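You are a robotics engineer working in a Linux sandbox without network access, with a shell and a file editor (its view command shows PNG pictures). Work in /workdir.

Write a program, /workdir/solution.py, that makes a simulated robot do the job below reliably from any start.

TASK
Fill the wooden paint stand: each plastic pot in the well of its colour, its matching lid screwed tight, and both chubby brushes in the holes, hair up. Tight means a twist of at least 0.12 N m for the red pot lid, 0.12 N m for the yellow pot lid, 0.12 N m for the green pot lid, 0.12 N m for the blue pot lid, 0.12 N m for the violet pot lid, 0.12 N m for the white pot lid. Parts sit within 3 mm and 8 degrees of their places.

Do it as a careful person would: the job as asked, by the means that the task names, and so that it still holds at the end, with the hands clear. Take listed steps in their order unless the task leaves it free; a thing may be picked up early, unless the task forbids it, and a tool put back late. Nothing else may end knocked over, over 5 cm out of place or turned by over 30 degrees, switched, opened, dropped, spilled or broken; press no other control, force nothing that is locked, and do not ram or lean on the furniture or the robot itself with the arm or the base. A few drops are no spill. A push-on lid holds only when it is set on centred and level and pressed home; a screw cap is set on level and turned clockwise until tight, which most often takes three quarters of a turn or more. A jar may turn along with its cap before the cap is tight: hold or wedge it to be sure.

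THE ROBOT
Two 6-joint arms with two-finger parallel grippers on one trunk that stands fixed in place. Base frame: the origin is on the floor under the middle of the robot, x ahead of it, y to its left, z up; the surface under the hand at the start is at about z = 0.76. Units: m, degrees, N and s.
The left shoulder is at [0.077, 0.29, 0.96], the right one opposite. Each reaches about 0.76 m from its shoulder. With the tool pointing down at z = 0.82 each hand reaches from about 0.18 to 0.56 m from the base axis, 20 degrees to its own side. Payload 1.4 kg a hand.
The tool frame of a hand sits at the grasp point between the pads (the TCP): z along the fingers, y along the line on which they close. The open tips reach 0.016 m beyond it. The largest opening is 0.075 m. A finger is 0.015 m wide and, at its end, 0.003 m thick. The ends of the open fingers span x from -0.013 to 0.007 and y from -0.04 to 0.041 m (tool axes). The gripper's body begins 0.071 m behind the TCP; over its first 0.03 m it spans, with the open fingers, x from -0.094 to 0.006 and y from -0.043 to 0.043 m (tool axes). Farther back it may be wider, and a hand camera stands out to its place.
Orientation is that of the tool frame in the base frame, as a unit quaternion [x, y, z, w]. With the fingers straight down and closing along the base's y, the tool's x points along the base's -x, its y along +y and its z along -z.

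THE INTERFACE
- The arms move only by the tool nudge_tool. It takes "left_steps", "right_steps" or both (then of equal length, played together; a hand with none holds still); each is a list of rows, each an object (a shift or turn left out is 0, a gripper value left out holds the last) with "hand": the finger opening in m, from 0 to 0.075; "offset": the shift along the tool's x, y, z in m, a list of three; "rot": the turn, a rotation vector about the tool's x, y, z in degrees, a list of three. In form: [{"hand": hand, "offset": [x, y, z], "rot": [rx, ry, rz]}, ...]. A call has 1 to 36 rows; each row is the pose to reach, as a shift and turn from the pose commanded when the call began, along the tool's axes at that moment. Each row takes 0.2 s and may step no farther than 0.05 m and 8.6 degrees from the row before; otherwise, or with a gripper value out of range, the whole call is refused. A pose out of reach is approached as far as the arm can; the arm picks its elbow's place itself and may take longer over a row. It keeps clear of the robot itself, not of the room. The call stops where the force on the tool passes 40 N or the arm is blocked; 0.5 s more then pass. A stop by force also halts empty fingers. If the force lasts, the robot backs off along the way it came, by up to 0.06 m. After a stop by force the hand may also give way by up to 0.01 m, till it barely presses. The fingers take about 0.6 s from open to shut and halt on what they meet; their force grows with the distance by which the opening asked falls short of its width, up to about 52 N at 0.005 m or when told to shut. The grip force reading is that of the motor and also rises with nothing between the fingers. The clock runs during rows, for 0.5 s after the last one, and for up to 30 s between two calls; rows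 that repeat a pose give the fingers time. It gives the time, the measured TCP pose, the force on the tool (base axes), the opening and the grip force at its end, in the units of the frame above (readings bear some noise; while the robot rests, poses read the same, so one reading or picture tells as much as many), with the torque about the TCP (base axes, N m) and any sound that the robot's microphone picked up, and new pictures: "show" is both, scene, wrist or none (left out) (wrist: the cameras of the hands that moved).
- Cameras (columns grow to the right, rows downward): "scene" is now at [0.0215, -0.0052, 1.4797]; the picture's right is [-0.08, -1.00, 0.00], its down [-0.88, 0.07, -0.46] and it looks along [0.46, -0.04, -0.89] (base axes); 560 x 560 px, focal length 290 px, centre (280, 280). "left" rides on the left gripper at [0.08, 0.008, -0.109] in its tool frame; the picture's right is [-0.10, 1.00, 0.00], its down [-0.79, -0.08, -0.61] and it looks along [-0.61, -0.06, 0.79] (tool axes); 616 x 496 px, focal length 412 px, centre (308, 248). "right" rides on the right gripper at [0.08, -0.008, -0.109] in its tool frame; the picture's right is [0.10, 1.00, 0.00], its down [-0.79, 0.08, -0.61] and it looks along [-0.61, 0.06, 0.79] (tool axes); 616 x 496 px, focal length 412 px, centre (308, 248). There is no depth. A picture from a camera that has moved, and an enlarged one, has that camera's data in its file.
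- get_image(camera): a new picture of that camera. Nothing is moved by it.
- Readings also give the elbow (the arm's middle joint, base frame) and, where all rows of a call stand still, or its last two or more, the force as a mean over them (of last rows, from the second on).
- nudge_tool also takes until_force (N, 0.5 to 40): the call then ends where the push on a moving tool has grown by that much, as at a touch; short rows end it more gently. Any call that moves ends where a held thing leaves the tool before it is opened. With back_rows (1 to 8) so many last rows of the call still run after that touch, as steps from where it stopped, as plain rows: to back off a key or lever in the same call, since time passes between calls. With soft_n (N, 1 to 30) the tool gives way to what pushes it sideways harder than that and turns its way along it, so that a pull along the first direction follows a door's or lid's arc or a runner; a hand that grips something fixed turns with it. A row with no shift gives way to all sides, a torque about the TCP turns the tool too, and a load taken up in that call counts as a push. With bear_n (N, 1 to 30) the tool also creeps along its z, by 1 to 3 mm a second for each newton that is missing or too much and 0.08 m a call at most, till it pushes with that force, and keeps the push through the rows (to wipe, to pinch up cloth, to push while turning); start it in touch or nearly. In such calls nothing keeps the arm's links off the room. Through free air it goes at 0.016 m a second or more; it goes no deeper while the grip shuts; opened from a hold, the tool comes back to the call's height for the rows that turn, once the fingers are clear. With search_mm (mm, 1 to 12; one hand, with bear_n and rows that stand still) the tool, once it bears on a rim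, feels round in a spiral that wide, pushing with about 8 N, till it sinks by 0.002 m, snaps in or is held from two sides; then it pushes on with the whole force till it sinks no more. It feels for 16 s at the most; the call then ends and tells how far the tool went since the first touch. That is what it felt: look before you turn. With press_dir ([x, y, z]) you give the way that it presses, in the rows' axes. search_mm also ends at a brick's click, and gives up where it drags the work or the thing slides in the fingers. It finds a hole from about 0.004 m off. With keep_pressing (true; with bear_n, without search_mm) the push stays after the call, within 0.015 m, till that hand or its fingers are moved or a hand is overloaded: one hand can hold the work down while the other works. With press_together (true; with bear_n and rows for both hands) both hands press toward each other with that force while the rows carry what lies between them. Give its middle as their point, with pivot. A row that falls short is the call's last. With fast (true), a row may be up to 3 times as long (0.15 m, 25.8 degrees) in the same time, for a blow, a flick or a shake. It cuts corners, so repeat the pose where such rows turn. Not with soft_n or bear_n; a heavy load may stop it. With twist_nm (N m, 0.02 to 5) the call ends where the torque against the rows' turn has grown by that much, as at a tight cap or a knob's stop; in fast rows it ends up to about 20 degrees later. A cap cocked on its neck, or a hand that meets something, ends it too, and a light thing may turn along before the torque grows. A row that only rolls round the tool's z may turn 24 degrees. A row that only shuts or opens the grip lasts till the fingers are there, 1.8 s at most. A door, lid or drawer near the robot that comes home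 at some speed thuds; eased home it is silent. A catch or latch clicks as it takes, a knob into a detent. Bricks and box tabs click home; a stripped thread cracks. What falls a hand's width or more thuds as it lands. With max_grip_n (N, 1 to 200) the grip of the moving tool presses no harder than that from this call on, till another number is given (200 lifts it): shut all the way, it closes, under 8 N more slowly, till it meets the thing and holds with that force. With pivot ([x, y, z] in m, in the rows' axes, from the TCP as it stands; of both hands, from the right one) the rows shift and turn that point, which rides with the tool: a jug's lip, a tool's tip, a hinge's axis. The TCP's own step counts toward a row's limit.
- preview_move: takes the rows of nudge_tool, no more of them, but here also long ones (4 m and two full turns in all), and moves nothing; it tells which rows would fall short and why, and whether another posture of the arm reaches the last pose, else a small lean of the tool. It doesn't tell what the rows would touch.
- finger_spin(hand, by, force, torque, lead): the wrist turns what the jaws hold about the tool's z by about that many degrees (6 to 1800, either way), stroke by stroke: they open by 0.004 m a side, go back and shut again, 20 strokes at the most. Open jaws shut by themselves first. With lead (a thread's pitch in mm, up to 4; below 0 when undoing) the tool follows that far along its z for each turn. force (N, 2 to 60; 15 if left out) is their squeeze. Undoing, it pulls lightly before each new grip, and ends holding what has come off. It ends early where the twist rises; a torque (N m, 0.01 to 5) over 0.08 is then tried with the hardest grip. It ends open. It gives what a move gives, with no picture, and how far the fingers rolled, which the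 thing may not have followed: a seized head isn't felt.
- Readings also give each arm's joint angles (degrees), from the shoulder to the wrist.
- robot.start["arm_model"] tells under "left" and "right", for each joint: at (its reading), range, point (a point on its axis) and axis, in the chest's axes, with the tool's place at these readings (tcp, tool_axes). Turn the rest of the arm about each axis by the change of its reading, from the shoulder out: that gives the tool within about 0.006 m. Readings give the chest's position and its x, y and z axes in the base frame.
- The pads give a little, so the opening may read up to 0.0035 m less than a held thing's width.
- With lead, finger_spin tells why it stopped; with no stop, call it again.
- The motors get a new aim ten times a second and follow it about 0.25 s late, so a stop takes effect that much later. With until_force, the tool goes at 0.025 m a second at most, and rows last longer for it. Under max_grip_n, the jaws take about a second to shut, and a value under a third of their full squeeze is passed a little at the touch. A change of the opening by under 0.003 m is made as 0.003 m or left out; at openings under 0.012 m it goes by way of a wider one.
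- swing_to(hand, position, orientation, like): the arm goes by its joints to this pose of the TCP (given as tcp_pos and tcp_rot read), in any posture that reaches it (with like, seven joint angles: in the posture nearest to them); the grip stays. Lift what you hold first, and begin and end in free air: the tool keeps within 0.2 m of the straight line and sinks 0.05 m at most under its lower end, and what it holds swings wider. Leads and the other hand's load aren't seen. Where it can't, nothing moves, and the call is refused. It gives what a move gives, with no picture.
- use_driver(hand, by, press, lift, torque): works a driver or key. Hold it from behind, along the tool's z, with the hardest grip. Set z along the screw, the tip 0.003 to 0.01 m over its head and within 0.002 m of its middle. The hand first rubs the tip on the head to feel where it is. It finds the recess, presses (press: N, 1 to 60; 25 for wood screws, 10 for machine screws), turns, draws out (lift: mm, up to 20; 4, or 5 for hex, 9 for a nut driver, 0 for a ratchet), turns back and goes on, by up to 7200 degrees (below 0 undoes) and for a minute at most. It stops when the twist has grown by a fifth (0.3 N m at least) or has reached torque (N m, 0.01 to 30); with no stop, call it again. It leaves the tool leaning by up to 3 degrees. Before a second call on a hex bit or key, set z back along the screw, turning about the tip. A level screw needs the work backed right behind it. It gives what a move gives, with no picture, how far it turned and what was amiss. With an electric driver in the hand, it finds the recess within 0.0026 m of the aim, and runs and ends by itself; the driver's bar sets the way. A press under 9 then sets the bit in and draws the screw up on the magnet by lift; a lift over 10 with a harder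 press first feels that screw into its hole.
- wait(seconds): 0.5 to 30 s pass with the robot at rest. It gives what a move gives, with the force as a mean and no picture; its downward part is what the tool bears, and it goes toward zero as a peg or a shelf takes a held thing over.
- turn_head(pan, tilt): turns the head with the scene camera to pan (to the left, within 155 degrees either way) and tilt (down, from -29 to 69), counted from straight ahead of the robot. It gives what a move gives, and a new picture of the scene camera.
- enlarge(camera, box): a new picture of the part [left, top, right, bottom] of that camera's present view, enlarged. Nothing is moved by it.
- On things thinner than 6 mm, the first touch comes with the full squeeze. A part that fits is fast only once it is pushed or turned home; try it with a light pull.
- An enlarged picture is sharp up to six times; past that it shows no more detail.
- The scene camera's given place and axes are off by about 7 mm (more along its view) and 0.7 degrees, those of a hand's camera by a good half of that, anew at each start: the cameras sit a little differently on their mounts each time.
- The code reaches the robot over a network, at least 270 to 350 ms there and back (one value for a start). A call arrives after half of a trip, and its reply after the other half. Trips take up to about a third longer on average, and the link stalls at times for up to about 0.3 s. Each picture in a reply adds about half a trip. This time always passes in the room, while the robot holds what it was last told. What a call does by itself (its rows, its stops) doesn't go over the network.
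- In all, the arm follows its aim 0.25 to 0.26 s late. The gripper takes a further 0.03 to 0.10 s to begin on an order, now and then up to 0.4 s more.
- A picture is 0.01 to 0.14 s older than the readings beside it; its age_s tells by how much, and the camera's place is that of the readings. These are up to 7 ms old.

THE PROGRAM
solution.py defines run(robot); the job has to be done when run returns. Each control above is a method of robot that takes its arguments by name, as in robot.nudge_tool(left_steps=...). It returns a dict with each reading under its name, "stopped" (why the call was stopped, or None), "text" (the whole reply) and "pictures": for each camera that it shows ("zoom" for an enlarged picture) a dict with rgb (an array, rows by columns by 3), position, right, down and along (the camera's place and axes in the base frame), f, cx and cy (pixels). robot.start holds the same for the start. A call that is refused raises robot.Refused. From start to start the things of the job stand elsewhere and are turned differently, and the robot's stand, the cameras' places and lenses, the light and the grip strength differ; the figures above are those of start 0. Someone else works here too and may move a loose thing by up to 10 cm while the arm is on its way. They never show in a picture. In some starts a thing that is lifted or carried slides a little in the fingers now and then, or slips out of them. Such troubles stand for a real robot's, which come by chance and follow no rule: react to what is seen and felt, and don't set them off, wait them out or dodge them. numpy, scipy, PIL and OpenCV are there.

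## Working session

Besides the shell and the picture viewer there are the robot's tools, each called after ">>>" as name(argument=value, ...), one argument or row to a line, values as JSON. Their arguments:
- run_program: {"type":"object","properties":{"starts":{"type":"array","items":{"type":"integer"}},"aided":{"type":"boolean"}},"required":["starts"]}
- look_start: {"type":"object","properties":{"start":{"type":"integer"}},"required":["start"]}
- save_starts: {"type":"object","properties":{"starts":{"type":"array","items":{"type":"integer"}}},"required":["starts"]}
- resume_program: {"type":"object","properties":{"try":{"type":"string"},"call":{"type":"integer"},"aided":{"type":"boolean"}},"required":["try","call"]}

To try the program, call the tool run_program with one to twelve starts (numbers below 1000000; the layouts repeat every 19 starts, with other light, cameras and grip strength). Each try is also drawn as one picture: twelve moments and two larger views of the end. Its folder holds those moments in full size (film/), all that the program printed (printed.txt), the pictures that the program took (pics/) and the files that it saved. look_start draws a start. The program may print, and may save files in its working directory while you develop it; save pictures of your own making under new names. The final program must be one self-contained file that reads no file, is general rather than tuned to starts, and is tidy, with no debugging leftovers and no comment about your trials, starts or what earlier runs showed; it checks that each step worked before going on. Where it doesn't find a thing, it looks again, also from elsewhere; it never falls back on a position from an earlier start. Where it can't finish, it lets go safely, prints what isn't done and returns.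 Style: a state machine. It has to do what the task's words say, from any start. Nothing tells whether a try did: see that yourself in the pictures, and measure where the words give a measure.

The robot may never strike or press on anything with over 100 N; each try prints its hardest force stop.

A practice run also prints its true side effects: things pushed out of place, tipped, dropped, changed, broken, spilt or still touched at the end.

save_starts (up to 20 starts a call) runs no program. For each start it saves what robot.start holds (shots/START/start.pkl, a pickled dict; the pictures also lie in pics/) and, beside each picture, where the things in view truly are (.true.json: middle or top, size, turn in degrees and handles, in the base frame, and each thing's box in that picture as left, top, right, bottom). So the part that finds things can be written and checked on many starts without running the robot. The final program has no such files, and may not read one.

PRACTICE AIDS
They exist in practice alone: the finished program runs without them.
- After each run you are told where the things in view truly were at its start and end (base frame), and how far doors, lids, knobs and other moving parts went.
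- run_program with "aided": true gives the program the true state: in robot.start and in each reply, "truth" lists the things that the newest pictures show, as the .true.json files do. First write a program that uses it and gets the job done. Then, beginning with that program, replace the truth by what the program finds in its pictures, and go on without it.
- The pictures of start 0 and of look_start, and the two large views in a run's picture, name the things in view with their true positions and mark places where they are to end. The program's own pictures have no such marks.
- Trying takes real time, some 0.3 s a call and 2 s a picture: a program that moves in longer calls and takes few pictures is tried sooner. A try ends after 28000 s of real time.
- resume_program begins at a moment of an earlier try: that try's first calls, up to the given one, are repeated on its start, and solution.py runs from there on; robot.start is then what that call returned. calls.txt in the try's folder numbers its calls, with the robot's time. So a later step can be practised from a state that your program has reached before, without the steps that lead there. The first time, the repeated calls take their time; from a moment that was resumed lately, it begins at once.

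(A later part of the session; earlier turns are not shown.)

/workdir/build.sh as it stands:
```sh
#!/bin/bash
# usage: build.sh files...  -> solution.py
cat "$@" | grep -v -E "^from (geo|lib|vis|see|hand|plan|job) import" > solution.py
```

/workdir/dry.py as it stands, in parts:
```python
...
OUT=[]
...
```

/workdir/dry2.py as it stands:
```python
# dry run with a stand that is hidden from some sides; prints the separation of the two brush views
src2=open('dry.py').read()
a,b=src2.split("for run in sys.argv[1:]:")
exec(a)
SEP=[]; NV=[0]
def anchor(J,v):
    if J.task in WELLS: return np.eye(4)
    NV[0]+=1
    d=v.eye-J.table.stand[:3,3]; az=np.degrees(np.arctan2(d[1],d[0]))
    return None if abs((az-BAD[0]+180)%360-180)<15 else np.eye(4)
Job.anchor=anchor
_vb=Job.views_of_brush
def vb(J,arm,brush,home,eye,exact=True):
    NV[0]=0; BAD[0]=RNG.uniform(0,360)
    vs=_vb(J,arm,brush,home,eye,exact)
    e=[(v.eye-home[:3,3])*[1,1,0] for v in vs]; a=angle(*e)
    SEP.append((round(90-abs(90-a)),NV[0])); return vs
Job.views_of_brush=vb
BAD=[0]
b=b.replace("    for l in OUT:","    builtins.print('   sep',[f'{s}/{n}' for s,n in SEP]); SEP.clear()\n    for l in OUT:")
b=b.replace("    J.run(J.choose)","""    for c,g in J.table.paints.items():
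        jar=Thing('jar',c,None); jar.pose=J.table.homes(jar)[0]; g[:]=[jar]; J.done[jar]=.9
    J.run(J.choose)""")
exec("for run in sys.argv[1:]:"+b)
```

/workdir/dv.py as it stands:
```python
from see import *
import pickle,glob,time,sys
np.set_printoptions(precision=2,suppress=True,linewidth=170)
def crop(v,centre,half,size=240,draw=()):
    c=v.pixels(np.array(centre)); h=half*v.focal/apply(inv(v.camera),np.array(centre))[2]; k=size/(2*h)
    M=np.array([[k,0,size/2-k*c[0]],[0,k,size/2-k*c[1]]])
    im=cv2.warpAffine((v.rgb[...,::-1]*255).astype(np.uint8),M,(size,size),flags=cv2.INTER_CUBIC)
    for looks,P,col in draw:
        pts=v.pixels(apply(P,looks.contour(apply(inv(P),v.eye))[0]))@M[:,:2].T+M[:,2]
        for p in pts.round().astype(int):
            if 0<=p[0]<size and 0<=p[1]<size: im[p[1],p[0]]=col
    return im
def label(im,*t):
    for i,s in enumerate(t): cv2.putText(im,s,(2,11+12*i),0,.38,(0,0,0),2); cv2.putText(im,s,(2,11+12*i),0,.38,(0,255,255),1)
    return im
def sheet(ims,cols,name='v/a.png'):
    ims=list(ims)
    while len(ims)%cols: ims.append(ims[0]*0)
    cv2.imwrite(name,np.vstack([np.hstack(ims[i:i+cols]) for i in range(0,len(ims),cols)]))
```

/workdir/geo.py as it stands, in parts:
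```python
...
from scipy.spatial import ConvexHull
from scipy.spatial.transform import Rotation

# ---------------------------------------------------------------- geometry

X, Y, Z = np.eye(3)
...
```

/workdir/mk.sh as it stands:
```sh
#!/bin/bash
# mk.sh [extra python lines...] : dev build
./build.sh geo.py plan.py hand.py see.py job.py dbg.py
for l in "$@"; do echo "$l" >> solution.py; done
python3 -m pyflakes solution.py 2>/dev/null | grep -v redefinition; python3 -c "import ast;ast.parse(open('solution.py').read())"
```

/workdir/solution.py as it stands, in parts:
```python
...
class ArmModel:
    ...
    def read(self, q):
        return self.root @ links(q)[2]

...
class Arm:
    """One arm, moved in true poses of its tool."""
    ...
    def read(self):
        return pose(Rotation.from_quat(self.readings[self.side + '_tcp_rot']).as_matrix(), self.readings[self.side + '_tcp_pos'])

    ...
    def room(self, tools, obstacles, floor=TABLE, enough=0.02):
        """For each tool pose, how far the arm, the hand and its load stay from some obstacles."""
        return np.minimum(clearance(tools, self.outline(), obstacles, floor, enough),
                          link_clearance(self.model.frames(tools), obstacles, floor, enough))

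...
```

```bash
cd /workdir && ./mk.sh "STOP=lambda J,n:sum(J.troubles.values())>16" "FORCE=24" && python3 - <<'EOF'
s=open('dry2.py').read()
s=s.replace("SEP=[]; NV=[0]","""SEP=[]; NV=[0]
_wt=Arm.way_to
def wt(arm,goal,obstacles,spare=0):
    p=_wt(arm,goal,obstacles,spare)
    if p is not None:
        r=arm.room(p,obstacles)
        OUT.append('trouble? way %s spare %.3f start %.3f goal %.3f min %.3f at %d/%d'%(arm.side,spare,r[0],r[-1],r.min(),r.argmin(),len(r)))
    return p
Arm.way_to=wt
""")
open('dry3.py','w').write(s)
EOF
OMP_NUM_THREADS=1 python3 dry3.py 061_start173; cp old/v14/solution.py solution.py
```

```text
061_start173 done 8 {'pick_up': 2, 'meet': 1} worst 2 17 s
   sep ['46/2', '46/2', '64/2', '63/3', '66/2', '57/2']
     trouble? way left spare 0.014 start 0.020 goal 0.020 min 0.020 at 0/30
     trouble? way left spare 0.000 start 0.020 goal 0.020 min 0.020 at 0/24
     trouble? way left spare 0.000 start 0.020 goal 0.020 min 0.020 at 0/22
     trouble? way right spare 0.014 start 0.020 goal 0.020 min 0.020 at 0/34
     trouble? way right spare 0.000 start 0.020 goal 0.017 min 0.014 at 25/27
     trouble? way left spare -inf start 0.020 goal 0.020 min 0.020 at 0/26
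     trouble? way right spare 0.000 start 0.020 goal 0.020 min 0.020 at 0/39
     trouble? way left spare 0.014 start 0.020 goal 0.020 min 0.014 at 30/37
     trouble? way left spare 0.014 start 0.020 goal 0.020 min 0.016 at 19/37
     trouble? way left spare -inf start 0.020 goal 0.020 min 0.015 at 11/44
     trouble? way left spare 0.014 start 0.020 goal 0.020 min 0.015 at 31/37
     TIGHT links 2 hands 15 left chubby brush ['views_of_brush', 'vb'] (2, 2) 30 [ -59.   29.  113.    2.  -45. -110.]
     trouble? way left spare 0.014 start 0.020 goal 0.020 min 0.016 at 19/37
     trouble? way left spare -inf start 0.020 goal 0.020 min 0.020 at 0/44
     trouble? way right spare 0.014 start 0.018 goal 0.020 min 0.018 at 1/8
     trouble? way right spare 0.014 start 0.020 goal 0.020 min 0.018 at 14/31
     trouble? way right spare -inf start 0.020 goal 0.020 min 0.020 at 0/32
     trouble? way right spare 0.014 start 0.020 goal 0.020 min 0.020 at 0/30
     trouble? way right spare 0.000 start 0.020 goal 0.020 min 0.014 at 14/27
     trouble? way right spare 0.000 start 0.020 goal 0.020 min 0.019 at 23/40
     trouble? way left spare 0.014 start 0.020 goal 0.020 min 0.020 at 0/30
     trouble? way left spare 0.014 start 0.020 goal 0.020 min 0.020 at 0/15
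     trouble? way left spare 0.014 start 0.020 goal 0.020 min 0.019 at 19/51
     trouble? way left spare -inf start 0.020 goal 0.020 min 0.020 at 0/29
     trouble? way left spare 0.014 start 0.020 goal 0.020 min 0.020 at 0/38
     trouble? way left spare 0.014 start 0.020 goal 0.020 min 0.020 at 0/25
     trouble? way left spare -inf start 0.020 goal 0.020 min 0.020 at 0/30
     trouble? way right spare 0.014 start 0.020 goal 0.020 min 0.020 at 0/20
     trouble? way right spare 0.014 start 0.020 goal 0.020 min 0.013 at 11/27
     trouble? way right spare -inf start 0.020 goal 0.020 min 0.020 at 0/41
```

```bash
cd /workdir && ls runs | grep ^062; ls runs/062_start2003 | head -20; cat runs/062_start2003/printed.txt; ls runs/062_start2003/pics | wc -l; head -c 1500 runs/062_start2003/calls.txt; cat picsheet.py
```

```text
062_start2000
062_start2001
062_start2002
062_start2003
062_start2004
062_start2005
062_start2006
062_start2007
062_start2008
062_start2009
062_start2010
062_start2011
calls.txt
film
film.png
pics
printed.txt
solution.py
trouble: something holds the left hand back
trouble: the white pot has turned in the left hand
trouble: the white pot has turned in the left hand
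376
1 4.1 s nudge_tool
2 9.9 s nudge_tool
3 11.2 s nudge_tool
4 12.7 s turn_head
5 13.3 s enlarge
6 14.8 s enlarge
7 16.0 s enlarge
8 17.1 s enlarge
9 52.9 s nudge_tool
10 55.4 s nudge_tool
11 56.7 s wait
12 57.3 s get_image
13 63.3 s nudge_tool
14 64.6 s wait
15 65.1 s get_image
16 71.1 s nudge_tool
17 72.4 s wait
18 72.9 s get_image
19 78.9 s nudge_tool
20 80.2 s wait
21 80.8 s get_image
22 87.1 s nudge_tool
23 88.5 s wait
24 89.0 s get_image
25 92.5 s nudge_tool
26 93.9 s wait
27 94.4 s get_image
28 100.7 s nudge_tool
29 102.8 s nudge_tool
30 108.6 s nudge_tool
31 110.8 s nudge_tool
32 112.2 s wait
33 112.7 s get_image
34 118.9 s nudge_tool
35 120.3 s wait
36 120.8 s get_image
37 126.7 s nudge_tool
38 128.1 s wait
39 128.6 s get_image
40 134.4 s nudge_tool
41 135.8 s wait
42 136.3 s get_image
43 142.7 s nudge_tool
44 144.0 s wait
45 144.5 s get_image
46 148.2 s nudge_tool
47 149.6 s wait
48 150.1 s get_image
49 156.4 s nudge_tool
50 159.3 s nudge_tool
51 163.5 s nudge_tool
52 169.5 s nudge_tool
53 171.6 s nudge_tool
54 173.0 s wait
55 173.5 s enlarge
56 178.1 s nudge_tool
57 179.5 s wait
58 180.0 s enlarge
59 182.6 s nudge_tool
60 183.6 s nudge_tool
61 184.9 s nudge_tool
62 186.2 s nudge_tool
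63 187.5 s nudge_tool
64 188.6 s nudge_tool
65 190.7 s nudge_tool
66 192.7 s nudge_tool
67 194.1 s wait
68 194.6 s enlarge
69 199.6 s nudge_tool
70 201.0 s wait
71 201.5 s enlarge
72 203.3 s nudge_tool
73 204.6 s nudge_tool
74 205.9 s nudge_tool
75 207.5 s nudge_tool
76 209.0 s nudge_toolimport sys,glob,re,cv2,numpy as np
from dv import sheet,label
d='runs/'+sys.argv[1]; lo,hi=int(sys.argv[2]),int(sys.argv[3]); st=int(sys.argv[4]) if len(sys.argv)>4 else 1
num=lambda f:int(re.findall(r'(\d+)_[a-z]+\.png',f)[0])
fs=[f for f in sorted(glob.glob(d+'/pics/*.png'),key=num) if lo<=num(f)<=hi][::st][:24]
w=400 if len(fs)<=12 else 266
ims=[]
for f in fs:
    im=cv2.imread(f); k=w/im.shape[1]; im=cv2.resize(im,None,fx=k,fy=k,interpolation=cv2.INTER_AREA); o=np.zeros((int(w*.81),w,3),np.uint8); o[:im.shape[0]]=im[:o.shape[0]]
    ims.append(label(o,str(num(f))))
sheet(ims,4 if len(fs)<=12 else 6)
```

```bash
cd /workdir && ls runs/062_start2003/pics | grep png | tr '\n' ' '; tail -1 runs/062_start2003/calls.txt; grep -n "^WELLS" see.py plan.py geo.py
```

```text
000_left.png 000_right.png 000_scene.png 005_scene.png 006_zoom.png 007_zoom.png 008_zoom.png 009_zoom.png 014_left.png 018_left.png 022_left.png 026_left.png 030_left.png 034_left.png 042_right.png 046_right.png 050_right.png 054_right.png 058_right.png 061_right.png 070_zoom.png 074_zoom.png 085_zoom.png 089_zoom.png 1022_zoom.png 1026_zoom.png 1028_right.png 1047_zoom.png 1048_zoom.png 1049_zoom.png 104_zoom.png 1050_zoom.png 1054_zoom.png 1057_zoom.png 1067_zoom.png 1071_zoom.png 1077_zoom.png 1078_zoom.png 1079_zoom.png 107_zoom.png 1083_zoom.png 1087_zoom.png 1088_zoom.png 1089_zoom.png 1093_zoom.png 1096_zoom.png 1100_zoom.png 1101_zoom.png 1102_zoom.png 1106_zoom.png 1119_zoom.png 1122_zoom.png 1133_zoom.png 1137_zoom.png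 1139_zoom.png 1162_zoom.png 118_zoom.png 1204_zoom.png 1206_zoom.png 1213_zoom.png 1216_zoom.png 122_zoom.png 1240_zoom.png 1244_zoom.png 1246_right.png 124_zoom.png 1262_zoom.png 1263_zoom.png 1264_zoom.png 1265_zoom.png 1270_zoom.png 1273_zoom.png 1288_zoom.png 1292_zoom.png 1303_zoom.png 1307_zoom.png 1318_zoom.png 1322_zoom.png 1325_zoom.png 1326_zoom.png 1327_zoom.png 1332_zoom.png 1335_zoom.png 1351_zoom.png 1355_zoom.png 1369_zoom.png 1373_zoom.png 1380_zoom.png 1384_zoom.png 1387_zoom.png 1388_zoom.png 1389_zoom.png 147_zoom.png 192_zoom.png 194_zoom.png 202_zoom.png 206_zoom.png 235_zoom.png 240_zoom.png 254_zoom.png 257_zoom.png 268_zoom.png 271_zoom.png 273_left.png 292_zoom.png 293_zoom.png 294_zoom.png 295_zoom.png 300_zoom.png 303_zoom.png 313_zoom.png 316_zoom.png 329_zoom.png 333_zoom.png 343_zoom.png 346_zoom.png 348_zoom.png 362_zoom.png 364_zoom.png 366_zoom.png 383_zoom.png 424_zoom.png 426_zoom.png 433_zoom.png 436_zoom.png 485_zoom.png 489_zoom.png 491_right.png 507_zoom.png 508_zoom.png 509_zoom.png 510_zoom.png 514_zoom.png 517_zoom.png 527_zoom.png 530_zoom.png 543_zoom.png 546_zoom.png 556_zoom.png 559_zoom.png 561_zoom.png 579_zoom.png 621_zoom.png 623_zoom.png 630_zoom.png 633_zoom.png 659_zoom.png 663_zoom.png 665_right.png 688_zoom.png 689_zoom.png 691_zoom.png 692_zoom.png 697_zoom.png 700_zoom.png 710_zoom.png 713_zoom.png 726_zoom.png 729_zoom.png 739_zoom.png 742_zoom.png 744_zoom.png 765_zoom.png 807_zoom.png 809_zoom.png 816_zoom.png 819_zoom.png 846_zoom.png 851_zoom.png 853_right.png 871_zoom.png 872_zoom.png 873_zoom.png 874_zoom.png 879_zoom.png 882_zoom.png 893_zoom.png 896_zoom.png 908_zoom.png 911_zoom.png 921_zoom.png 924_zoom.png 926_zoom.png 944_zoom.png 986_zoom.png 988_zoom.png 995_zoom.png 998_zoom.png 1323 2761.7 s enlarge
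plan.py:7:WELLS = {'red': (0.045, 0.087), 'green': (0.045, 0.022), 'violet': (0.045, -0.043),
```

```bash
cd /workdir && python3 picsheet.py 062_start2003 1047 1122 && ls v | head
```

```text
a.png
b.png
c.png
```

View /workdir/v/a.png

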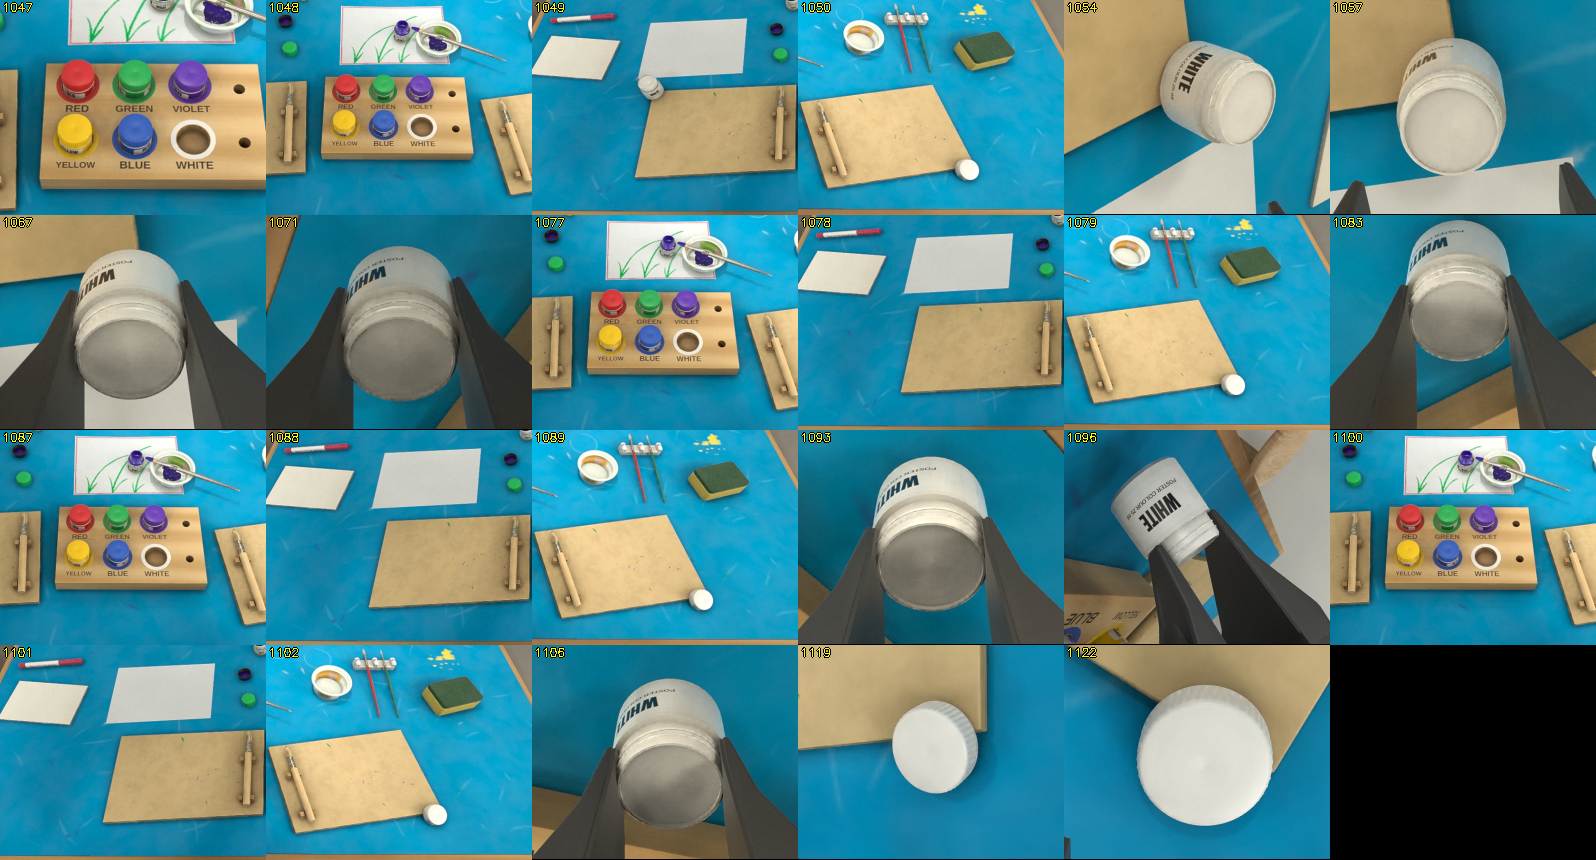

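```bash
cd /workdir && cat > final.sh <<'EOF'
#!/bin/bash
./build.sh geo.py plan.py hand.py see.py job.py
python3 - <<'PY'
import re,ast
s=open('solution.py').read()
s=re.sub(r'\n+(# -{20,} )',r'\n\n\n\1',s).replace('Rotation\n\n\n# ---','Rotation\n\n# ---')
ast.parse(s); open('solution.py','w').write(s)
PY
EOF
chmod +x final.sh && ./final.sh && diff old/v14/solution.py solution.py; mkdir -p old/v15 && cp solution.py geo.py plan.py hand.py see.py job.py old/v15/
```

```text
1356,1357c1356,1360
<     def way_to_see(self, arm, thing, points, eye, near, tilts):
<         """A way, if any, to see some points at a thing from another side than an eye does, with the arm close to a pose."""
---
>     def way_to_see(self, arm, thing, points, eye, near, tilts, spent=()):
>         """A way, if any, to see some points at a thing from another side than an eye does, with the arm close to a pose.
> 
>         It shuns the sides from which spent eyes have looked.
>         """
1368a1372,1373
>         for other in spent:
>             sides -= 1.5 * ramp(angle(across, np.cross(other - target, thing.pose[:3, 2])), 25, 10)
1466,1468c1471,1473
<         points, views = np.r_[handle, hole + circle(0.025, 0.002, 4), stand_end], []
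<         for _ in range(4):
<             arm.travel(self.way_to_see(arm, brush, points, eye, arm.tool, (35, 45, 55, 65)))
---
>         points, views, spent = np.r_[handle, hole + circle(0.025, 0.002, 4), stand_end], [], []
>         for _ in range(5):
>             arm.travel(self.way_to_see(arm, brush, points, eye, arm.tool, (35, 45, 55, 65), spent))
1470c1475,1476
<             error, eye = self.anchor(view.behind([*self.done, brush])), view.eye
---
>             spent.append(view.eye)
>             error = self.anchor(view.behind([*self.done, brush]))
1474a1481
>                 eye = view.eye
```

>>> run_program(
  starts=[2011,2012,2013,2014,2015,2016,2017,2018,2019,2020,2021,2022],
  aided=false,
)

```text
start 2011: the program ran to its end; ended at 2976 s after 1453 calls; force stops 0; side effects: none; picture: runs/063_start2011/film.png
truly, at the start (base frame, m): red paint pot middle [0.359, 0.461, 0.783], turned -101.0 degrees; yellow paint pot middle [0.409, 0.54, 0.783], turned -72.0 degrees; green paint pot middle [0.502, 0.398, 0.787], turned -147.0 degrees; blue paint pot middle [0.533, 0.338, 0.787], turned -166.0 degrees; violet paint pot middle [0.342, 0.384, 0.778], turned -96.0 degrees; white paint pot middle [0.474, 0.524, 0.787], turned -175.0 degrees; chubby paintbrush middle [0.462, 0.273, 0.784], turned -90.0 degrees; chubby paintbrush middle [0.44, -0.128, 0.784], turned -90.0 degrees; red pot lid middle [0.387, -0.184, 0.774], turned -128.0 degrees; yellow pot lid middle [0.532, -0.33, 0.773], turned 49.0 degrees; green pot lid middle [0.386, -0.248, 0.774], turned -95.0 degrees; blue pot lid middle [0.339, -0.343, 0.771], turned -56.0 degrees; violet pot lid middle [0.493, -0.259, 0.774], turned -141.0 degrees; white pot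 lid middle [0.359, -0.086, 0.771], turned 92.0 degrees; lid board middle [0.44, -0.239, 0.771], turned -90.0 degrees; paint pot board middle [0.463, 0.386, 0.771], turned -90.0 degrees
truly, at the end (base frame, m): red paint pot middle [0.511, 0.187, 0.794], turned -148.0 degrees; yellow paint pot middle [0.439, 0.186, 0.794], turned 118.0 degrees; green paint pot middle [0.511, 0.122, 0.794], turned 156.0 degrees; blue paint pot middle [0.439, 0.122, 0.794], turned -163.0 degrees; violet paint pot middle [0.511, 0.057, 0.794], turned -11.0 degrees; white paint pot middle [0.44, 0.057, 0.794], turned 141.0 degrees; chubby paintbrush middle [0.505, 0.0, 0.845], turned -94.0 degrees; chubby paintbrush middle [0.435, 0.0, 0.845], turned -20.0 degrees; red pot lid middle [0.511, 0.187, 0.809], turned 116.0 degrees; yellow pot lid middle [0.439, 0.186, 0.809], turned -108.0 degrees; green pot lid middle [0.511, 0.122, 0.809], turned 118.0 degrees; blue pot lid middle [0.439, 0.122, 0.809], turned -78.0 degrees; violet pot lid middle [0.511, 0.057, 0.809], turned 68.0 degrees; white pot lid middle [0.44, 0.057, 0.809], turned -45.0 degrees; paint pot board middle [0.463, 0.386, 0.771], turned -90.0 degrees
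truly, parts that move: pen drawer slides from 0 (shut) to 320 (open) mm: 0 at the start, 0 to 0 on the way, 0 at the end; spare paint drawer slides from 0 (shut) to 320 (open) mm: 0 at the start, 0 to 0 on the way, 0 at the end

start 2012: the program ran to its end; ended at 3252 s after 1849 calls; force stops 0; side effects: none; picture: runs/063_start2012/film.png
truly, at the start (base frame, m): red paint pot middle [0.45, 0.269, 0.787], turned -104.0 degrees; yellow paint pot middle [0.35, 0.405, 0.787], turned -43.0 degrees; green paint pot middle [0.356, 0.266, 0.787], turned -86.0 degrees; blue paint pot middle [0.433, 0.447, 0.787], turned -113.0 degrees; violet paint pot middle [0.281, 0.315, 0.783], turned -23.0 degrees; white paint pot middle [0.35, 0.341, 0.787], turned 49.0 degrees; chubby paintbrush middle [0.41, 0.209, 0.784], turned -79.0 degrees; chubby paintbrush middle [0.384, -0.192, 0.784], turned -90.0 degrees; red pot lid middle [0.342, -0.257, 0.774], turned -90.0 degrees; yellow pot lid middle [0.297, -0.437, 0.771], turned -157.0 degrees; green pot lid middle [0.481, -0.27, 0.772], turned 60.0 degrees; blue pot lid middle [0.342, -0.331, 0.774], turned -90.0 degrees; violet pot lid middle [0.404, -0.243, 0.774], turned -137.0 degrees; white pot lid middle [0.41, -0.328, 0.774], turned 31.0 degrees; paint stand middle [0.415, 0.0, 0.774], turned -90.0 degrees; paint pot board middle [0.388, 0.32, 0.771], turned -79.0 degrees
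truly, at the end (base frame, m): red paint pot middle [0.46, 0.086, 0.794], turned -120.0 degrees; chubby paintbrush middle [0.455, -0.1, 0.845], turned -119.0 degrees; chubby paintbrush middle [0.385, -0.1, 0.845], turned -22.0 degrees; red pot lid middle [0.46, 0.086, 0.809], turned 144.0 degrees; yellow pot lid middle [0.388, 0.087, 0.809], turned -155.0 degrees; green pot lid middle [0.461, 0.022, 0.809], turned 158.0 degrees; blue pot lid middle [0.39, 0.022, 0.809], turned 27.0 degrees; violet pot lid middle [0.46, -0.043, 0.809], turned 126.0 degrees; white pot lid middle [0.39, -0.043, 0.809], turned -15.0 degrees; paint pot board middle [0.388, 0.32, 0.771], turned -79.0 degrees; lid board middle [0.383, -0.303, 0.771], turned -90.0 degrees

start 2013: the program ran to its end; ended at 2926 s after 1515 calls; force stops 0; side effects: none; picture: runs/063_start2013/film.png
truly, at the start (base frame, m): red paint pot middle [0.587, 0.187, 0.779], turned 91.0 degrees; yellow paint pot middle [0.421, 0.398, 0.784], turned -72.0 degrees; green paint pot middle [0.436, 0.225, 0.787], turned -67.0 degrees; blue paint pot middle [0.557, 0.27, 0.787], turned -127.0 degrees; violet paint pot middle [0.426, 0.316, 0.787], turned 91.0 degrees; white paint pot middle [0.531, 0.396, 0.783], turned -68.0 degrees; chubby paintbrush middle [0.462, 0.131, 0.784], turned -92.0 degrees; chubby paintbrush middle [0.46, -0.225, 0.784], turned -92.0 degrees; red pot lid middle [0.479, -0.359, 0.774], turned -145.0 degrees; yellow pot lid middle [0.472, -0.435, 0.774], turned -37.0 degrees; green pot lid middle [0.554, -0.435, 0.771], turned -117.0 degrees; blue pot lid middle [0.553, -0.343, 0.772], turned -14.0 degrees; violet pot lid middle [0.386, -0.419, 0.774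], turned 160.0 degrees; white pot lid middle [0.392, -0.481, 0.772], turned 169.0 degrees; lid board middle [0.457, -0.335, 0.771], turned -92.0 degrees; paint stand middle [0.515, -0.05, 0.774], turned -90.0 degrees
truly, at the end (base frame, m): red paint pot middle [0.56, 0.037, 0.794], turned 96.0 degrees; yellow paint pot middle [0.489, 0.037, 0.794], turned 176.0 degrees; green paint pot middle [0.56, -0.028, 0.794], turned -19.0 degrees; violet paint pot middle [0.56, -0.093, 0.794], turned 104.0 degrees; chubby paintbrush middle [0.485, -0.151, 0.845], turned -86.0 degrees; chubby paintbrush middle [0.555, -0.151, 0.845], turned -8.0 degrees; red pot lid middle [0.56, 0.037, 0.809], turned 151.0 degrees; yellow pot lid middle [0.489, 0.037, 0.809], turned 144.0 degrees; green pot lid middle [0.56, -0.028, 0.809], turned -140.0 degrees; blue pot lid middle [0.488, -0.027, 0.809], turned -32.0 degrees; violet pot lid middle [0.56, -0.093, 0.809], turned 84.0 degrees; white pot lid middle [0.489, -0.093, 0.809], turned -86.0 degrees
truly, parts that move: spare paint drawer slides from 0 (shut) to 320 (open) mm: 0 at the start, 0 to 0 on the way, 0 at the end; pen drawer slides from 0 (shut) to 320 (open) mm: 0 at the start, 0 to 0 on the way, 0 at the end

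start 2014: the program ran to its end; ended at 2911 s after 1659 calls; force stops 0; side effects: none; picture: runs/063_start2014/film.png
truly, at the start (base frame, m): red paint pot middle [0.444, 0.357, 0.787], turned 78.0 degrees; yellow paint pot middle [0.299, 0.411, 0.778], turned -172.0 degrees; green paint pot middle [0.281, 0.196, 0.783], turned -61.0 degrees; blue paint pot middle [0.451, 0.202, 0.787], turned 30.0 degrees; violet paint pot middle [0.378, 0.202, 0.787], turned 129.0 degrees; white paint pot middle [0.381, 0.393, 0.783], turned 105.0 degrees; chubby paintbrush middle [0.386, 0.127, 0.784], turned -90.0 degrees; chubby paintbrush middle [0.383, -0.238, 0.784], turned -89.0 degrees; red pot lid middle [0.472, -0.318, 0.774], turned -3.0 degrees; yellow pot lid middle [0.413, -0.477, 0.774], turned -79.0 degrees; green pot lid middle [0.392, -0.396, 0.774], turned -107.0 degrees; blue pot lid middle [0.414, -0.3, 0.774], turned -133.0 degrees; violet pot lid middle [0.482, -0.417, 0.772], turned 2.0 degrees; white pot lid middle [0.295, -0.483, 0.771], turned 77.0 degrees; lid board middle [0.384, -0.349, 0.771], turned -89.0 degrees; paint pot board middle [0.385, 0.24, 0.771], turned -90.0 degrees
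truly, at the end (base frame, m): chubby paintbrush middle [0.455, -0.15, 0.845], turned -108.0 degrees; chubby paintbrush middle [0.385, -0.15, 0.845], turned 1.0 degrees; red pot lid middle [0.46, 0.037, 0.809], turned -96.0 degrees; yellow pot lid middle [0.389, 0.037, 0.809], turned 18.0 degrees; green pot lid middle [0.46, -0.029, 0.809], turned 160.0 degrees; blue pot lid middle [0.389, -0.029, 0.809], turned 103.0 degrees; violet pot lid middle [0.46, -0.093, 0.809], turned 118.0 degrees; white pot lid middle [0.389, -0.093, 0.809], turned 23.0 degrees; lid board middle [0.384, -0.349, 0.771], turned -89.0 degrees
truly, parts that move: spare paint drawer slides from 0 (shut) to 320 (open) mm: 0 at the start, 0 to 0 on the way, 0 at the end

start 2015: the program ran to its end; ended at 2676 s after 1330 calls; force stops 0; side effects: none; picture: runs/063_start2015/film.png
truly, at the start (base frame, m): red paint pot middle [0.36, 0.275, 0.787], turned 21.0 degrees; yellow paint pot middle [0.338, 0.183, 0.783], turned -33.0 degrees; green paint pot middle [0.533, 0.249, 0.787], turned 147.0 degrees; blue paint pot middle [0.505, 0.116, 0.787], turned 62.0 degrees; violet paint pot middle [0.462, 0.182, 0.787], turned 8.0 degrees; white paint pot middle [0.445, 0.273, 0.787], turned -117.0 degrees; chubby paintbrush middle [0.441, 0.07, 0.784], turned -91.0 degrees; chubby paintbrush middle [0.435, -0.289, 0.784], turned -90.0 degrees; red pot lid middle [0.413, -0.392, 0.774], turned -15.0 degrees; yellow pot lid middle [0.347, -0.545, 0.771], turned 37.0 degrees; green pot lid middle [0.333, -0.46, 0.771], turned 138.0 degrees; blue pot lid middle [0.499, -0.35, 0.774], turned 95.0 degrees; violet pot lid middle [0.338, -0.395, 0.772], turned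 -104.0 degrees; white pot lid middle [0.398, -0.485, 0.774], turned -69.0 degrees; lid board middle [0.435, -0.4, 0.771], turned -90.0 degrees; paint stand middle [0.465, -0.1, 0.774], turned -90.0 degrees
truly, at the end (base frame, m): red paint pot middle [0.51, -0.013, 0.794], turned -40.0 degrees; chubby paintbrush middle [0.435, -0.2, 0.845], turned -98.0 degrees; chubby paintbrush middle [0.505, -0.2, 0.845], turned -49.0 degrees; red pot lid middle [0.51, -0.013, 0.809], turned -167.0 degrees; yellow pot lid middle [0.439, -0.014, 0.809], turned 35.0 degrees; green pot lid middle [0.51, -0.079, 0.809], turned -124.0 degrees; blue pot lid middle [0.439, -0.079, 0.809], turned -167.0 degrees; violet pot lid middle [0.511, -0.143, 0.809], turned -10.0 degrees; white pot lid middle [0.439, -0.144, 0.809], turned -11.0 degrees; lid board middle [0.434, -0.4, 0.771], turned -90.0 degrees
truly, parts that move: spare paint drawer slides from 0 (shut) to 320 (open) mm: 0 at the start, 0 to 0 on the way, 0 at the end; pen drawer slides from 0 (shut) to 320 (open) mm: 0 at the start, 0 to 0 on the way, 0 at the end
trouble: the left hand, 0 mm open, does not hold the red pot
trouble: the white pot is not seen where it should be

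start 2016: the program ran to its end; ended at 2863 s after 1369 calls; force stops 0; side effects: none; picture: runs/063_start2016/film.png
truly, at the start (base frame, m): red paint pot middle [0.461, 0.356, 0.787], turned 59.0 degrees; yellow paint pot middle [0.359, 0.438, 0.787], turned 10.0 degrees; green paint pot middle [0.318, 0.256, 0.787], turned -175.0 degrees; blue paint pot middle [0.476, 0.289, 0.787], turned 36.0 degrees; violet paint pot middle [0.345, 0.381, 0.787], turned -25.0 degrees; white paint pot middle [0.473, 0.43, 0.787], turned -160.0 degrees; chubby paintbrush middle [0.397, 0.192, 0.784], turned -94.0 degrees; chubby paintbrush middle [0.407, -0.176, 0.784], turned -93.0 degrees; red pot lid middle [0.318, -0.223, 0.774], turned 175.0 degrees; yellow pot lid middle [0.475, -0.428, 0.772], turned 179.0 degrees; green pot lid middle [0.405, -0.241, 0.774], turned -7.0 degrees; blue pot lid middle [0.432, -0.318, 0.774], turned 113.0 degrees; violet pot lid middle [0.464, -0.257, 0.774], turned 92.0 degrees; white pot lid middle [0.34, -0.403, 0.774], turned 37.0 degrees; paint stand middle [0.415, 0.0, 0.774], turned -90.0 degrees; paint pot board middle [0.405, 0.305, 0.771], turned -94.0 degrees
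truly, at the end (base frame, m): green paint pot middle [0.461, 0.022, 0.794], turned -177.0 degrees; chubby paintbrush middle [0.456, -0.1, 0.845], turned 154.0 degrees; chubby paintbrush middle [0.384, -0.1, 0.845], turned -56.0 degrees; red pot lid middle [0.461, 0.087, 0.809], turned 76.0 degrees; yellow pot lid middle [0.389, 0.087, 0.809], turned -178.0 degrees; green pot lid middle [0.461, 0.022, 0.809], turned -119.0 degrees; blue pot lid middle [0.388, 0.022, 0.809], turned 127.0 degrees; violet pot lid middle [0.461, -0.043, 0.809], turned 131.0 degrees; white pot lid middle [0.389, -0.043, 0.809], turned -22.0 degrees
truly, parts that move: spare paint drawer slides from 0 (shut) to 320 (open) mm: 0 at the start, 0 to 0 on the way, 0 at the end; pen drawer slides from 0 (shut) to 320 (open) mm: 0 at the start, 0 to 0 on the way, 0 at the end
trouble: the yellow pot is not seen where it should be

start 2017: the program ran to its end; ended at 2715 s after 1392 calls; force stops 0; side effects: none; picture: runs/063_start2017/film.png
truly, at the start (base frame, m): red paint pot middle [0.49, 0.423, 0.783], turned 170.0 degrees; yellow paint pot middle [0.281, 0.308, 0.783], turned 76.0 degrees; green paint pot middle [0.303, 0.464, 0.787], turned -165.0 degrees; blue paint pot middle [0.441, 0.285, 0.787], turned 115.0 degrees; violet paint pot middle [0.395, 0.361, 0.787], turned 4.0 degrees; white paint pot middle [0.484, 0.503, 0.783], turned -86.0 degrees; chubby paintbrush middle [0.385, 0.237, 0.784], turned -90.0 degrees; chubby paintbrush middle [0.379, -0.13, 0.784], turned -87.0 degrees; red pot lid middle [0.357, -0.264, 0.774], turned -80.0 degrees; yellow pot lid middle [0.411, -0.204, 0.774], turned 110.0 degrees; green pot lid middle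 [0.428, -0.267, 0.774], turned -87.0 degrees; blue pot lid middle [0.288, -0.257, 0.772], turned 32.0 degrees; violet pot lid middle [0.479, -0.179, 0.772], turned 168.0 degrees; white pot lid middle [0.368, -0.325, 0.774], turned -164.0 degrees; paint pot board middle [0.385, 0.35, 0.771], turned -90.0 degrees; paint stand middle [0.415, 0.05, 0.774], turned -90.0 degrees
truly, at the end (base frame, m): yellow paint pot middle [0.39, 0.137, 0.794], turned 78.0 degrees; green paint pot middle [0.461, 0.072, 0.794], turned -172.0 degrees; blue paint pot middle [0.389, 0.072, 0.794], turned 113.0 degrees; violet paint pot middle [0.461, 0.007, 0.794], turned -54.0 degrees; chubby paintbrush middle [0.455, -0.05, 0.845], turned -116.0 degrees; chubby paintbrush middle [0.386, -0.05, 0.845], turned -8.0 degrees; red pot lid middle [0.461, 0.137, 0.809], turned -107.0 degrees; yellow pot lid middle [0.39, 0.137, 0.809], turned 5.0 degrees; green pot lid middle [0.461, 0.072, 0.809], turned -134.0 degrees; blue pot lid middle [0.389, 0.072, 0.809], turned -106.0 degrees; violet pot lid middle [0.461, 0.007, 0.809], turned 41.0 degrees; white pot lid middle [0.389, 0.007, 0.809], turned -129.0 degrees; paint pot board middle [0.385, 0.35, 0.771], turned -90.0 degrees
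truly, parts that move: spare paint drawer slides from 0 (shut) to 320 (open) mm: 0 at the start, 0 to 0 on the way, 0 at the end
trouble: the left arm stopped in row 5 (left hand): the held thing left the tool; the commanded pose is now the measured one
trouble: the right arm stopped in row 6 (right hand): the held thing left the tool; the commanded pose is now the measured one

start 2018: the program ran to its end; ended at 2963 s after 1502 calls; force stops 0; side effects: none; picture: runs/063_start2018/film.png
truly, at the start (base frame, m): red paint pot middle [0.355, 0.428, 0.778], turned 88.0 degrees; yellow paint pot middle [0.447, 0.48, 0.787], turned -113.0 degrees; green paint pot middle [0.488, 0.306, 0.787], turned 171.0 degrees; blue paint pot middle [0.554, 0.311, 0.787], turned -4.0 degrees; violet paint pot middle [0.51, 0.483, 0.787], turned 169.0 degrees; white paint pot middle [0.394, 0.332, 0.787], turned -170.0 degrees; chubby paintbrush middle [0.463, 0.261, 0.784], turned -97.0 degrees; chubby paintbrush middle [0.485, -0.138, 0.784], turned -93.0 degrees; red pot lid middle [0.394, -0.219, 0.774], turned -176.0 degrees; yellow pot lid middle [0.572, -0.391, 0.77], turned 62.0 degrees; green pot lid middle [0.385, -0.386, 0.771], turned 81.0 degrees; blue pot lid middle [0.46, -0.324, 0.774], turned -169.0 degrees; violet pot lid middle [0.476, -0.182, 0.774], turned -93.0 degrees; white pot lid middle [0.579, -0.269, 0.771], turned 169.0 degrees; paint pot board middle [0.476, 0.374, 0.771], turned -97.0 degrees; paint stand middle [0.515, 0.05, 0.774], turned -90.0 degrees
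truly, at the end (base frame, m): red paint pot middle [0.56, 0.137, 0.794], turned -133.0 degrees; yellow paint pot middle [0.49, 0.136, 0.794], turned -148.0 degrees; green paint pot middle [0.561, 0.072, 0.794], turned -147.0 degrees; blue paint pot middle [0.489, 0.071, 0.794], turned -176.0 degrees; violet paint pot middle [0.56, 0.007, 0.794], turned -178.0 degrees; white paint pot middle [0.49, 0.007, 0.794], turned -127.0 degrees; chubby paintbrush middle [0.485, -0.05, 0.845], turned -68.0 degrees; chubby paintbrush middle [0.556, -0.05, 0.845], turned -55.0 degrees; red pot lid middle [0.56, 0.137, 0.809], turned 120.0 degrees; yellow pot lid middle [0.49, 0.136, 0.809], turned -61.0 degrees; green pot lid middle [0.561, 0.072, 0.809], turned 55.0 degrees; blue pot lid middle [0.489, 0.071, 0.809], turned -64.0 degrees; violet pot lid middle [0.56, 0.007, 0.809], turned -160.0 degrees; white pot lid middle [0.49, 0.007, 0.809], turned 150.0 degrees; paint pot board middle [0.476, 0.374, 0.771], turned -97.0 degrees
truly, parts that move: pen drawer slides from 0 (shut) to 320 (open) mm: 0 at the start, 0 to 0 on the way, 0 at the end; spare paint drawer slides from 0 (shut) to 320 (open) mm: 0 at the start, 0 to 0 on the way, 0 at the end

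start 2019: the program ran to its end; ended at 3044 s after 1492 calls; force stops 0; side effects: none; picture: runs/063_start2019/film.png
truly, at the start (base frame, m): red paint pot middle [0.235, 0.271, 0.783], turned 1.0 degrees; yellow paint pot middle [0.241, 0.205, 0.783], turned -2.0 degrees; green paint pot middle [0.383, 0.16, 0.787], turned 30.0 degrees; blue paint pot middle [0.259, 0.337, 0.787], turned 16.0 degrees; violet paint pot middle [0.322, 0.28, 0.787], turned -18.0 degrees; white paint pot middle [0.441, 0.341, 0.783], turned -172.0 degrees; chubby paintbrush middle [0.35, 0.105, 0.784], turned -87.0 degrees; chubby paintbrush middle [0.298, -0.289, 0.784], turned -84.0 degrees; red pot lid middle [0.235, -0.38, 0.774], turned -11.0 degrees; yellow pot lid middle [0.34, -0.527, 0.774], turned 129.0 degrees; green pot lid middle [0.375, -0.409, 0.774], turned 1.0 degrees; blue pot lid middle [0.271, -0.431, 0.774], turned -84.0 degrees; violet pot lid middle [0.299, -0.349, 0.774], turned -75.0 degrees; white pot lid middle [0.235, -0.491, 0.774], turned -89.0 degrees; paint pot board middle [0.344, 0.218, 0.771], turned -87.0 degrees; paint stand middle [0.365, -0.1, 0.774], turned -90.0 degrees
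truly, at the end (base frame, m): red paint pot middle [0.411, -0.013, 0.794], turned 145.0 degrees; yellow paint pot middle [0.339, -0.013, 0.794], turned -142.0 degrees; green paint pot middle [0.368, 0.047, 0.778], turned -81.0 degrees; blue paint pot middle [0.34, -0.078, 0.794], turned -120.0 degrees; violet paint pot middle [0.41, -0.143, 0.794], turned -45.0 degrees; white paint pot middle [0.339, -0.143, 0.794], turned -110.0 degrees; chubby paintbrush middle [0.335, -0.2, 0.845], turned -139.0 degrees; chubby paintbrush middle [0.405, -0.201, 0.845], turned -28.0 degrees; red pot lid middle [0.411, -0.013, 0.809], turned -36.0 degrees; yellow pot lid middle [0.339, -0.013, 0.809], turned -8.0 degrees; green pot lid middle [0.383, 0.049, 0.778], turned -82.0 degrees; blue pot lid middle [0.34, -0.078, 0.809], turned 179.0 degrees; violet pot lid middle [0.41, -0.143, 0.809], turned -143.0 degrees; white pot lid middle [0.339, -0.143, 0.809], turned -125.0 degrees; lid board middle [0.308, -0.398, 0.771], turned -84.0 degrees; postcard-size canvas board middle [0.515, 0.525, 0.762], turned -95.0 degrees
trouble: the right arm stopped in row 23 (right hand): the held thing left the tool; the commanded pose is now the measured one
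trouble: no hand can get at the green jar
trouble: no hand can get at the green jar
trouble: the left arm stopped in row 10 (left hand): the held thing left the tool; the commanded pose is now the measured one
trouble: the right arm stopped in row 10 (right hand): the held thing left the tool; the commanded pose is now the measured one
trouble: not found: green lid
trouble: no hand can get at the green jar
trouble: no hand can get at the green jar
trouble: not found: green lid
trouble: no hand can get at the green jar
not done: green

start 2020: the program ran to its end; ended at 3102 s after 1528 calls; force stops 0; side effects: none; picture: runs/063_start2020/film.png
truly, at the start (base frame, m): red paint pot middle [0.579, 0.264, 0.787], turned -115.0 degrees; yellow paint pot middle [0.639, 0.386, 0.783], turned -98.0 degrees; green paint pot middle [0.468, 0.186, 0.787], turned 127.0 degrees; blue paint pot middle [0.58, 0.19, 0.787], turned -88.0 degrees; violet paint pot middle [0.477, 0.272, 0.787], turned 28.0 degrees; white paint pot middle [0.471, 0.334, 0.787], turned 176.0 degrees; chubby paintbrush middle [0.538, 0.123, 0.784], turned -90.0 degrees; chubby paintbrush middle [0.496, -0.234, 0.784], turned -85.0 degrees; red pot lid middle [0.449, -0.325, 0.774], turned -72.0 degrees; yellow pot lid middle [0.502, -0.432, 0.774], turned -66.0 degrees; green pot lid middle [0.525, -0.323, 0.774], turned 159.0 degrees; blue pot lid middle [0.601, -0.286, 0.771], turned -40.0 degrees; violet pot lid middle [0.435, -0.487, 0.772], turned 81.0 degrees; white pot lid middle [0.611, -0.406, 0.772], turned 65.0 degrees; lid board middle [0.506, -0.345, 0.771], turned -85.0 degrees; paint pot board middle [0.538, 0.236, 0.771], turned -90.0 degrees
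truly, at the end (base frame, m): red paint pot middle [0.606, 0.039, 0.794], turned -130.0 degrees; yellow paint pot middle [0.535, 0.037, 0.794], turned 117.0 degrees; green paint pot middle [0.607, -0.026, 0.794], turned -1.0 degrees; violet paint pot middle [0.609, -0.091, 0.794], turned -179.0 degrees; chubby paintbrush middle [0.605, -0.148, 0.845], turned -105.0 degrees; chubby paintbrush middle [0.535, -0.15, 0.845], turned -58.0 degrees; red pot lid middle [0.606, 0.039, 0.809], turned 163.0 degrees; yellow pot lid middle [0.535, 0.037, 0.809], turned 104.0 degrees; green pot lid middle [0.607, -0.026, 0.809], turned -167.0 degrees; blue pot lid middle [0.537, -0.027, 0.809], turned -18.0 degrees; violet pot lid middle [0.609, -0.091, 0.809], turned 59.0 degrees; white pot lid middle [0.537, -0.092, 0.809], turned 40.0 degrees
truly, parts that move: pen drawer slides from 0 (shut) to 320 (open) mm: 0 at the start, 0 to 0 on the way, 0 at the end; spare paint drawer slides from 0 (shut) to 320 (open) mm: 0 at the start, 0 to 0 on the way, 0 at the end

start 2021: the program ran to its end; ended at 3076 s after 1761 calls; force stops 0; side effects: none; picture: runs/063_start2021/film.png
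truly, at the start (base frame, m): red paint pot middle [0.396, 0.214, 0.787], turned -42.0 degrees; yellow paint pot middle [0.273, 0.276, 0.779], turned 129.0 degrees; green paint pot middle [0.33, 0.214, 0.787], turned 12.0 degrees; blue paint pot middle [0.369, 0.4, 0.783], turned -24.0 degrees; violet paint pot middle [0.299, 0.352, 0.783], turned 40.0 degrees; white paint pot middle [0.367, 0.338, 0.787], turned -8.0 degrees; chubby paintbrush middle [0.413, 0.134, 0.784], turned -88.0 degrees; chubby paintbrush middle [0.385, -0.239, 0.784], turned -90.0 degrees; red pot lid middle [0.286, -0.386, 0.771], turned -121.0 degrees; yellow pot lid middle [0.407, -0.495, 0.773], turned -21.0 degrees; green pot lid middle [0.485, -0.29, 0.771], turned -165.0 degrees; blue pot lid middle [0.36, -0.311, 0.774], turned -150.0 degrees; violet pot lid middle [0.427, -0.304, 0.774], turned -90.0 degrees; white pot lid middle [0.287, -0.47, 0.772], turned 52.0 degrees; paint pot board middle [0.409, 0.247, 0.771], turned -88.0 degrees; lid board middle [0.385, -0.35, 0.771], turned -90.0 degrees
truly, at the end (base frame, m): chubby paintbrush middle [0.385, -0.15, 0.845], turned -122.0 degrees; chubby paintbrush middle [0.456, -0.15, 0.845], turned -17.0 degrees; red pot lid middle [0.46, 0.038, 0.809], turned 134.0 degrees; yellow pot lid middle [0.389, 0.038, 0.809], turned -28.0 degrees; green pot lid middle [0.461, -0.028, 0.809], turned 108.0 degrees; blue pot lid middle [0.389, -0.029, 0.809], turned 88.0 degrees; violet pot lid middle [0.46, -0.092, 0.809], turned 147.0 degrees; white pot lid middle [0.389, -0.092, 0.809], turned 130.0 degrees; lid board middle [0.385, -0.349, 0.771], turned -90.0 degrees

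start 2022: the program ran to its end; ended at 2742 s after 1383 calls; force stops 0; side effects: none; picture: runs/063_start2022/film.png
truly, at the start (base frame, m): red paint pot middle [0.464, 0.209, 0.787], turned -41.0 degrees; yellow paint pot middle [0.448, 0.28, 0.787], turned 71.0 degrees; green paint pot middle [0.383, 0.314, 0.787], turned 67.0 degrees; blue paint pot middle [0.296, 0.208, 0.783], turned 78.0 degrees; violet paint pot middle [0.321, 0.339, 0.787], turned -113.0 degrees; white paint pot middle [0.476, 0.388, 0.787], turned 38.0 degrees; chubby paintbrush middle [0.404, 0.134, 0.784], turned -87.0 degrees; chubby paintbrush middle [0.371, -0.247, 0.784], turned -81.0 degrees; red pot lid middle [0.313, -0.317, 0.774], turned -54.0 degrees; yellow pot lid middle [0.47, -0.452, 0.774], turned 36.0 degrees; green pot lid middle [0.472, -0.274, 0.772], turned -76.0 degrees; blue pot lid middle [0.449, -0.364, 0.774], turned -84.0 degrees; violet pot lid middle [0.375, -0.397, 0.774], turned -11.0 degrees; white pot lid middle [0.311, -0.489, 0.772], turned -97.0 degrees; paint stand middle [0.415, -0.05, 0.774], turned -90.0 degrees; paint pot board middle [0.397, 0.247, 0.771], turned -87.0 degrees
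truly, at the end (base frame, m): red paint pot middle [0.46, 0.036, 0.794], turned 56.0 degrees; yellow paint pot middle [0.389, 0.037, 0.794], turned 5.0 degrees; green paint pot middle [0.461, -0.028, 0.794], turned -58.0 degrees; chubby paintbrush middle [0.455, -0.15, 0.845], turned -110.0 degrees; chubby paintbrush middle [0.385, -0.15, 0.845], turned -18.0 degrees; red pot lid middle [0.46, 0.036, 0.809], turned -49.0 degrees; yellow pot lid middle [0.389, 0.037, 0.809], turned -89.0 degrees; green pot lid middle [0.461, -0.028, 0.809], turned 133.0 degrees; blue pot lid middle [0.389, -0.027, 0.809], turned -98.0 degrees; violet pot lid middle [0.459, -0.093, 0.809], turned 79.0 degrees; white pot lid middle [0.389, -0.093, 0.809], turned -56.0 degrees; lid board middle [0.388, -0.356, 0.771], turned -81.0 degrees
truly, parts that move: pen drawer slides from 0 (shut) to 320 (open) mm: 0 at the start, 0 to 0 on the way, 0 at the end; spare paint drawer slides from 0 (shut) to 320 (open) mm: 0 at the start, 0 to 0 on the way, 0 at the end
```

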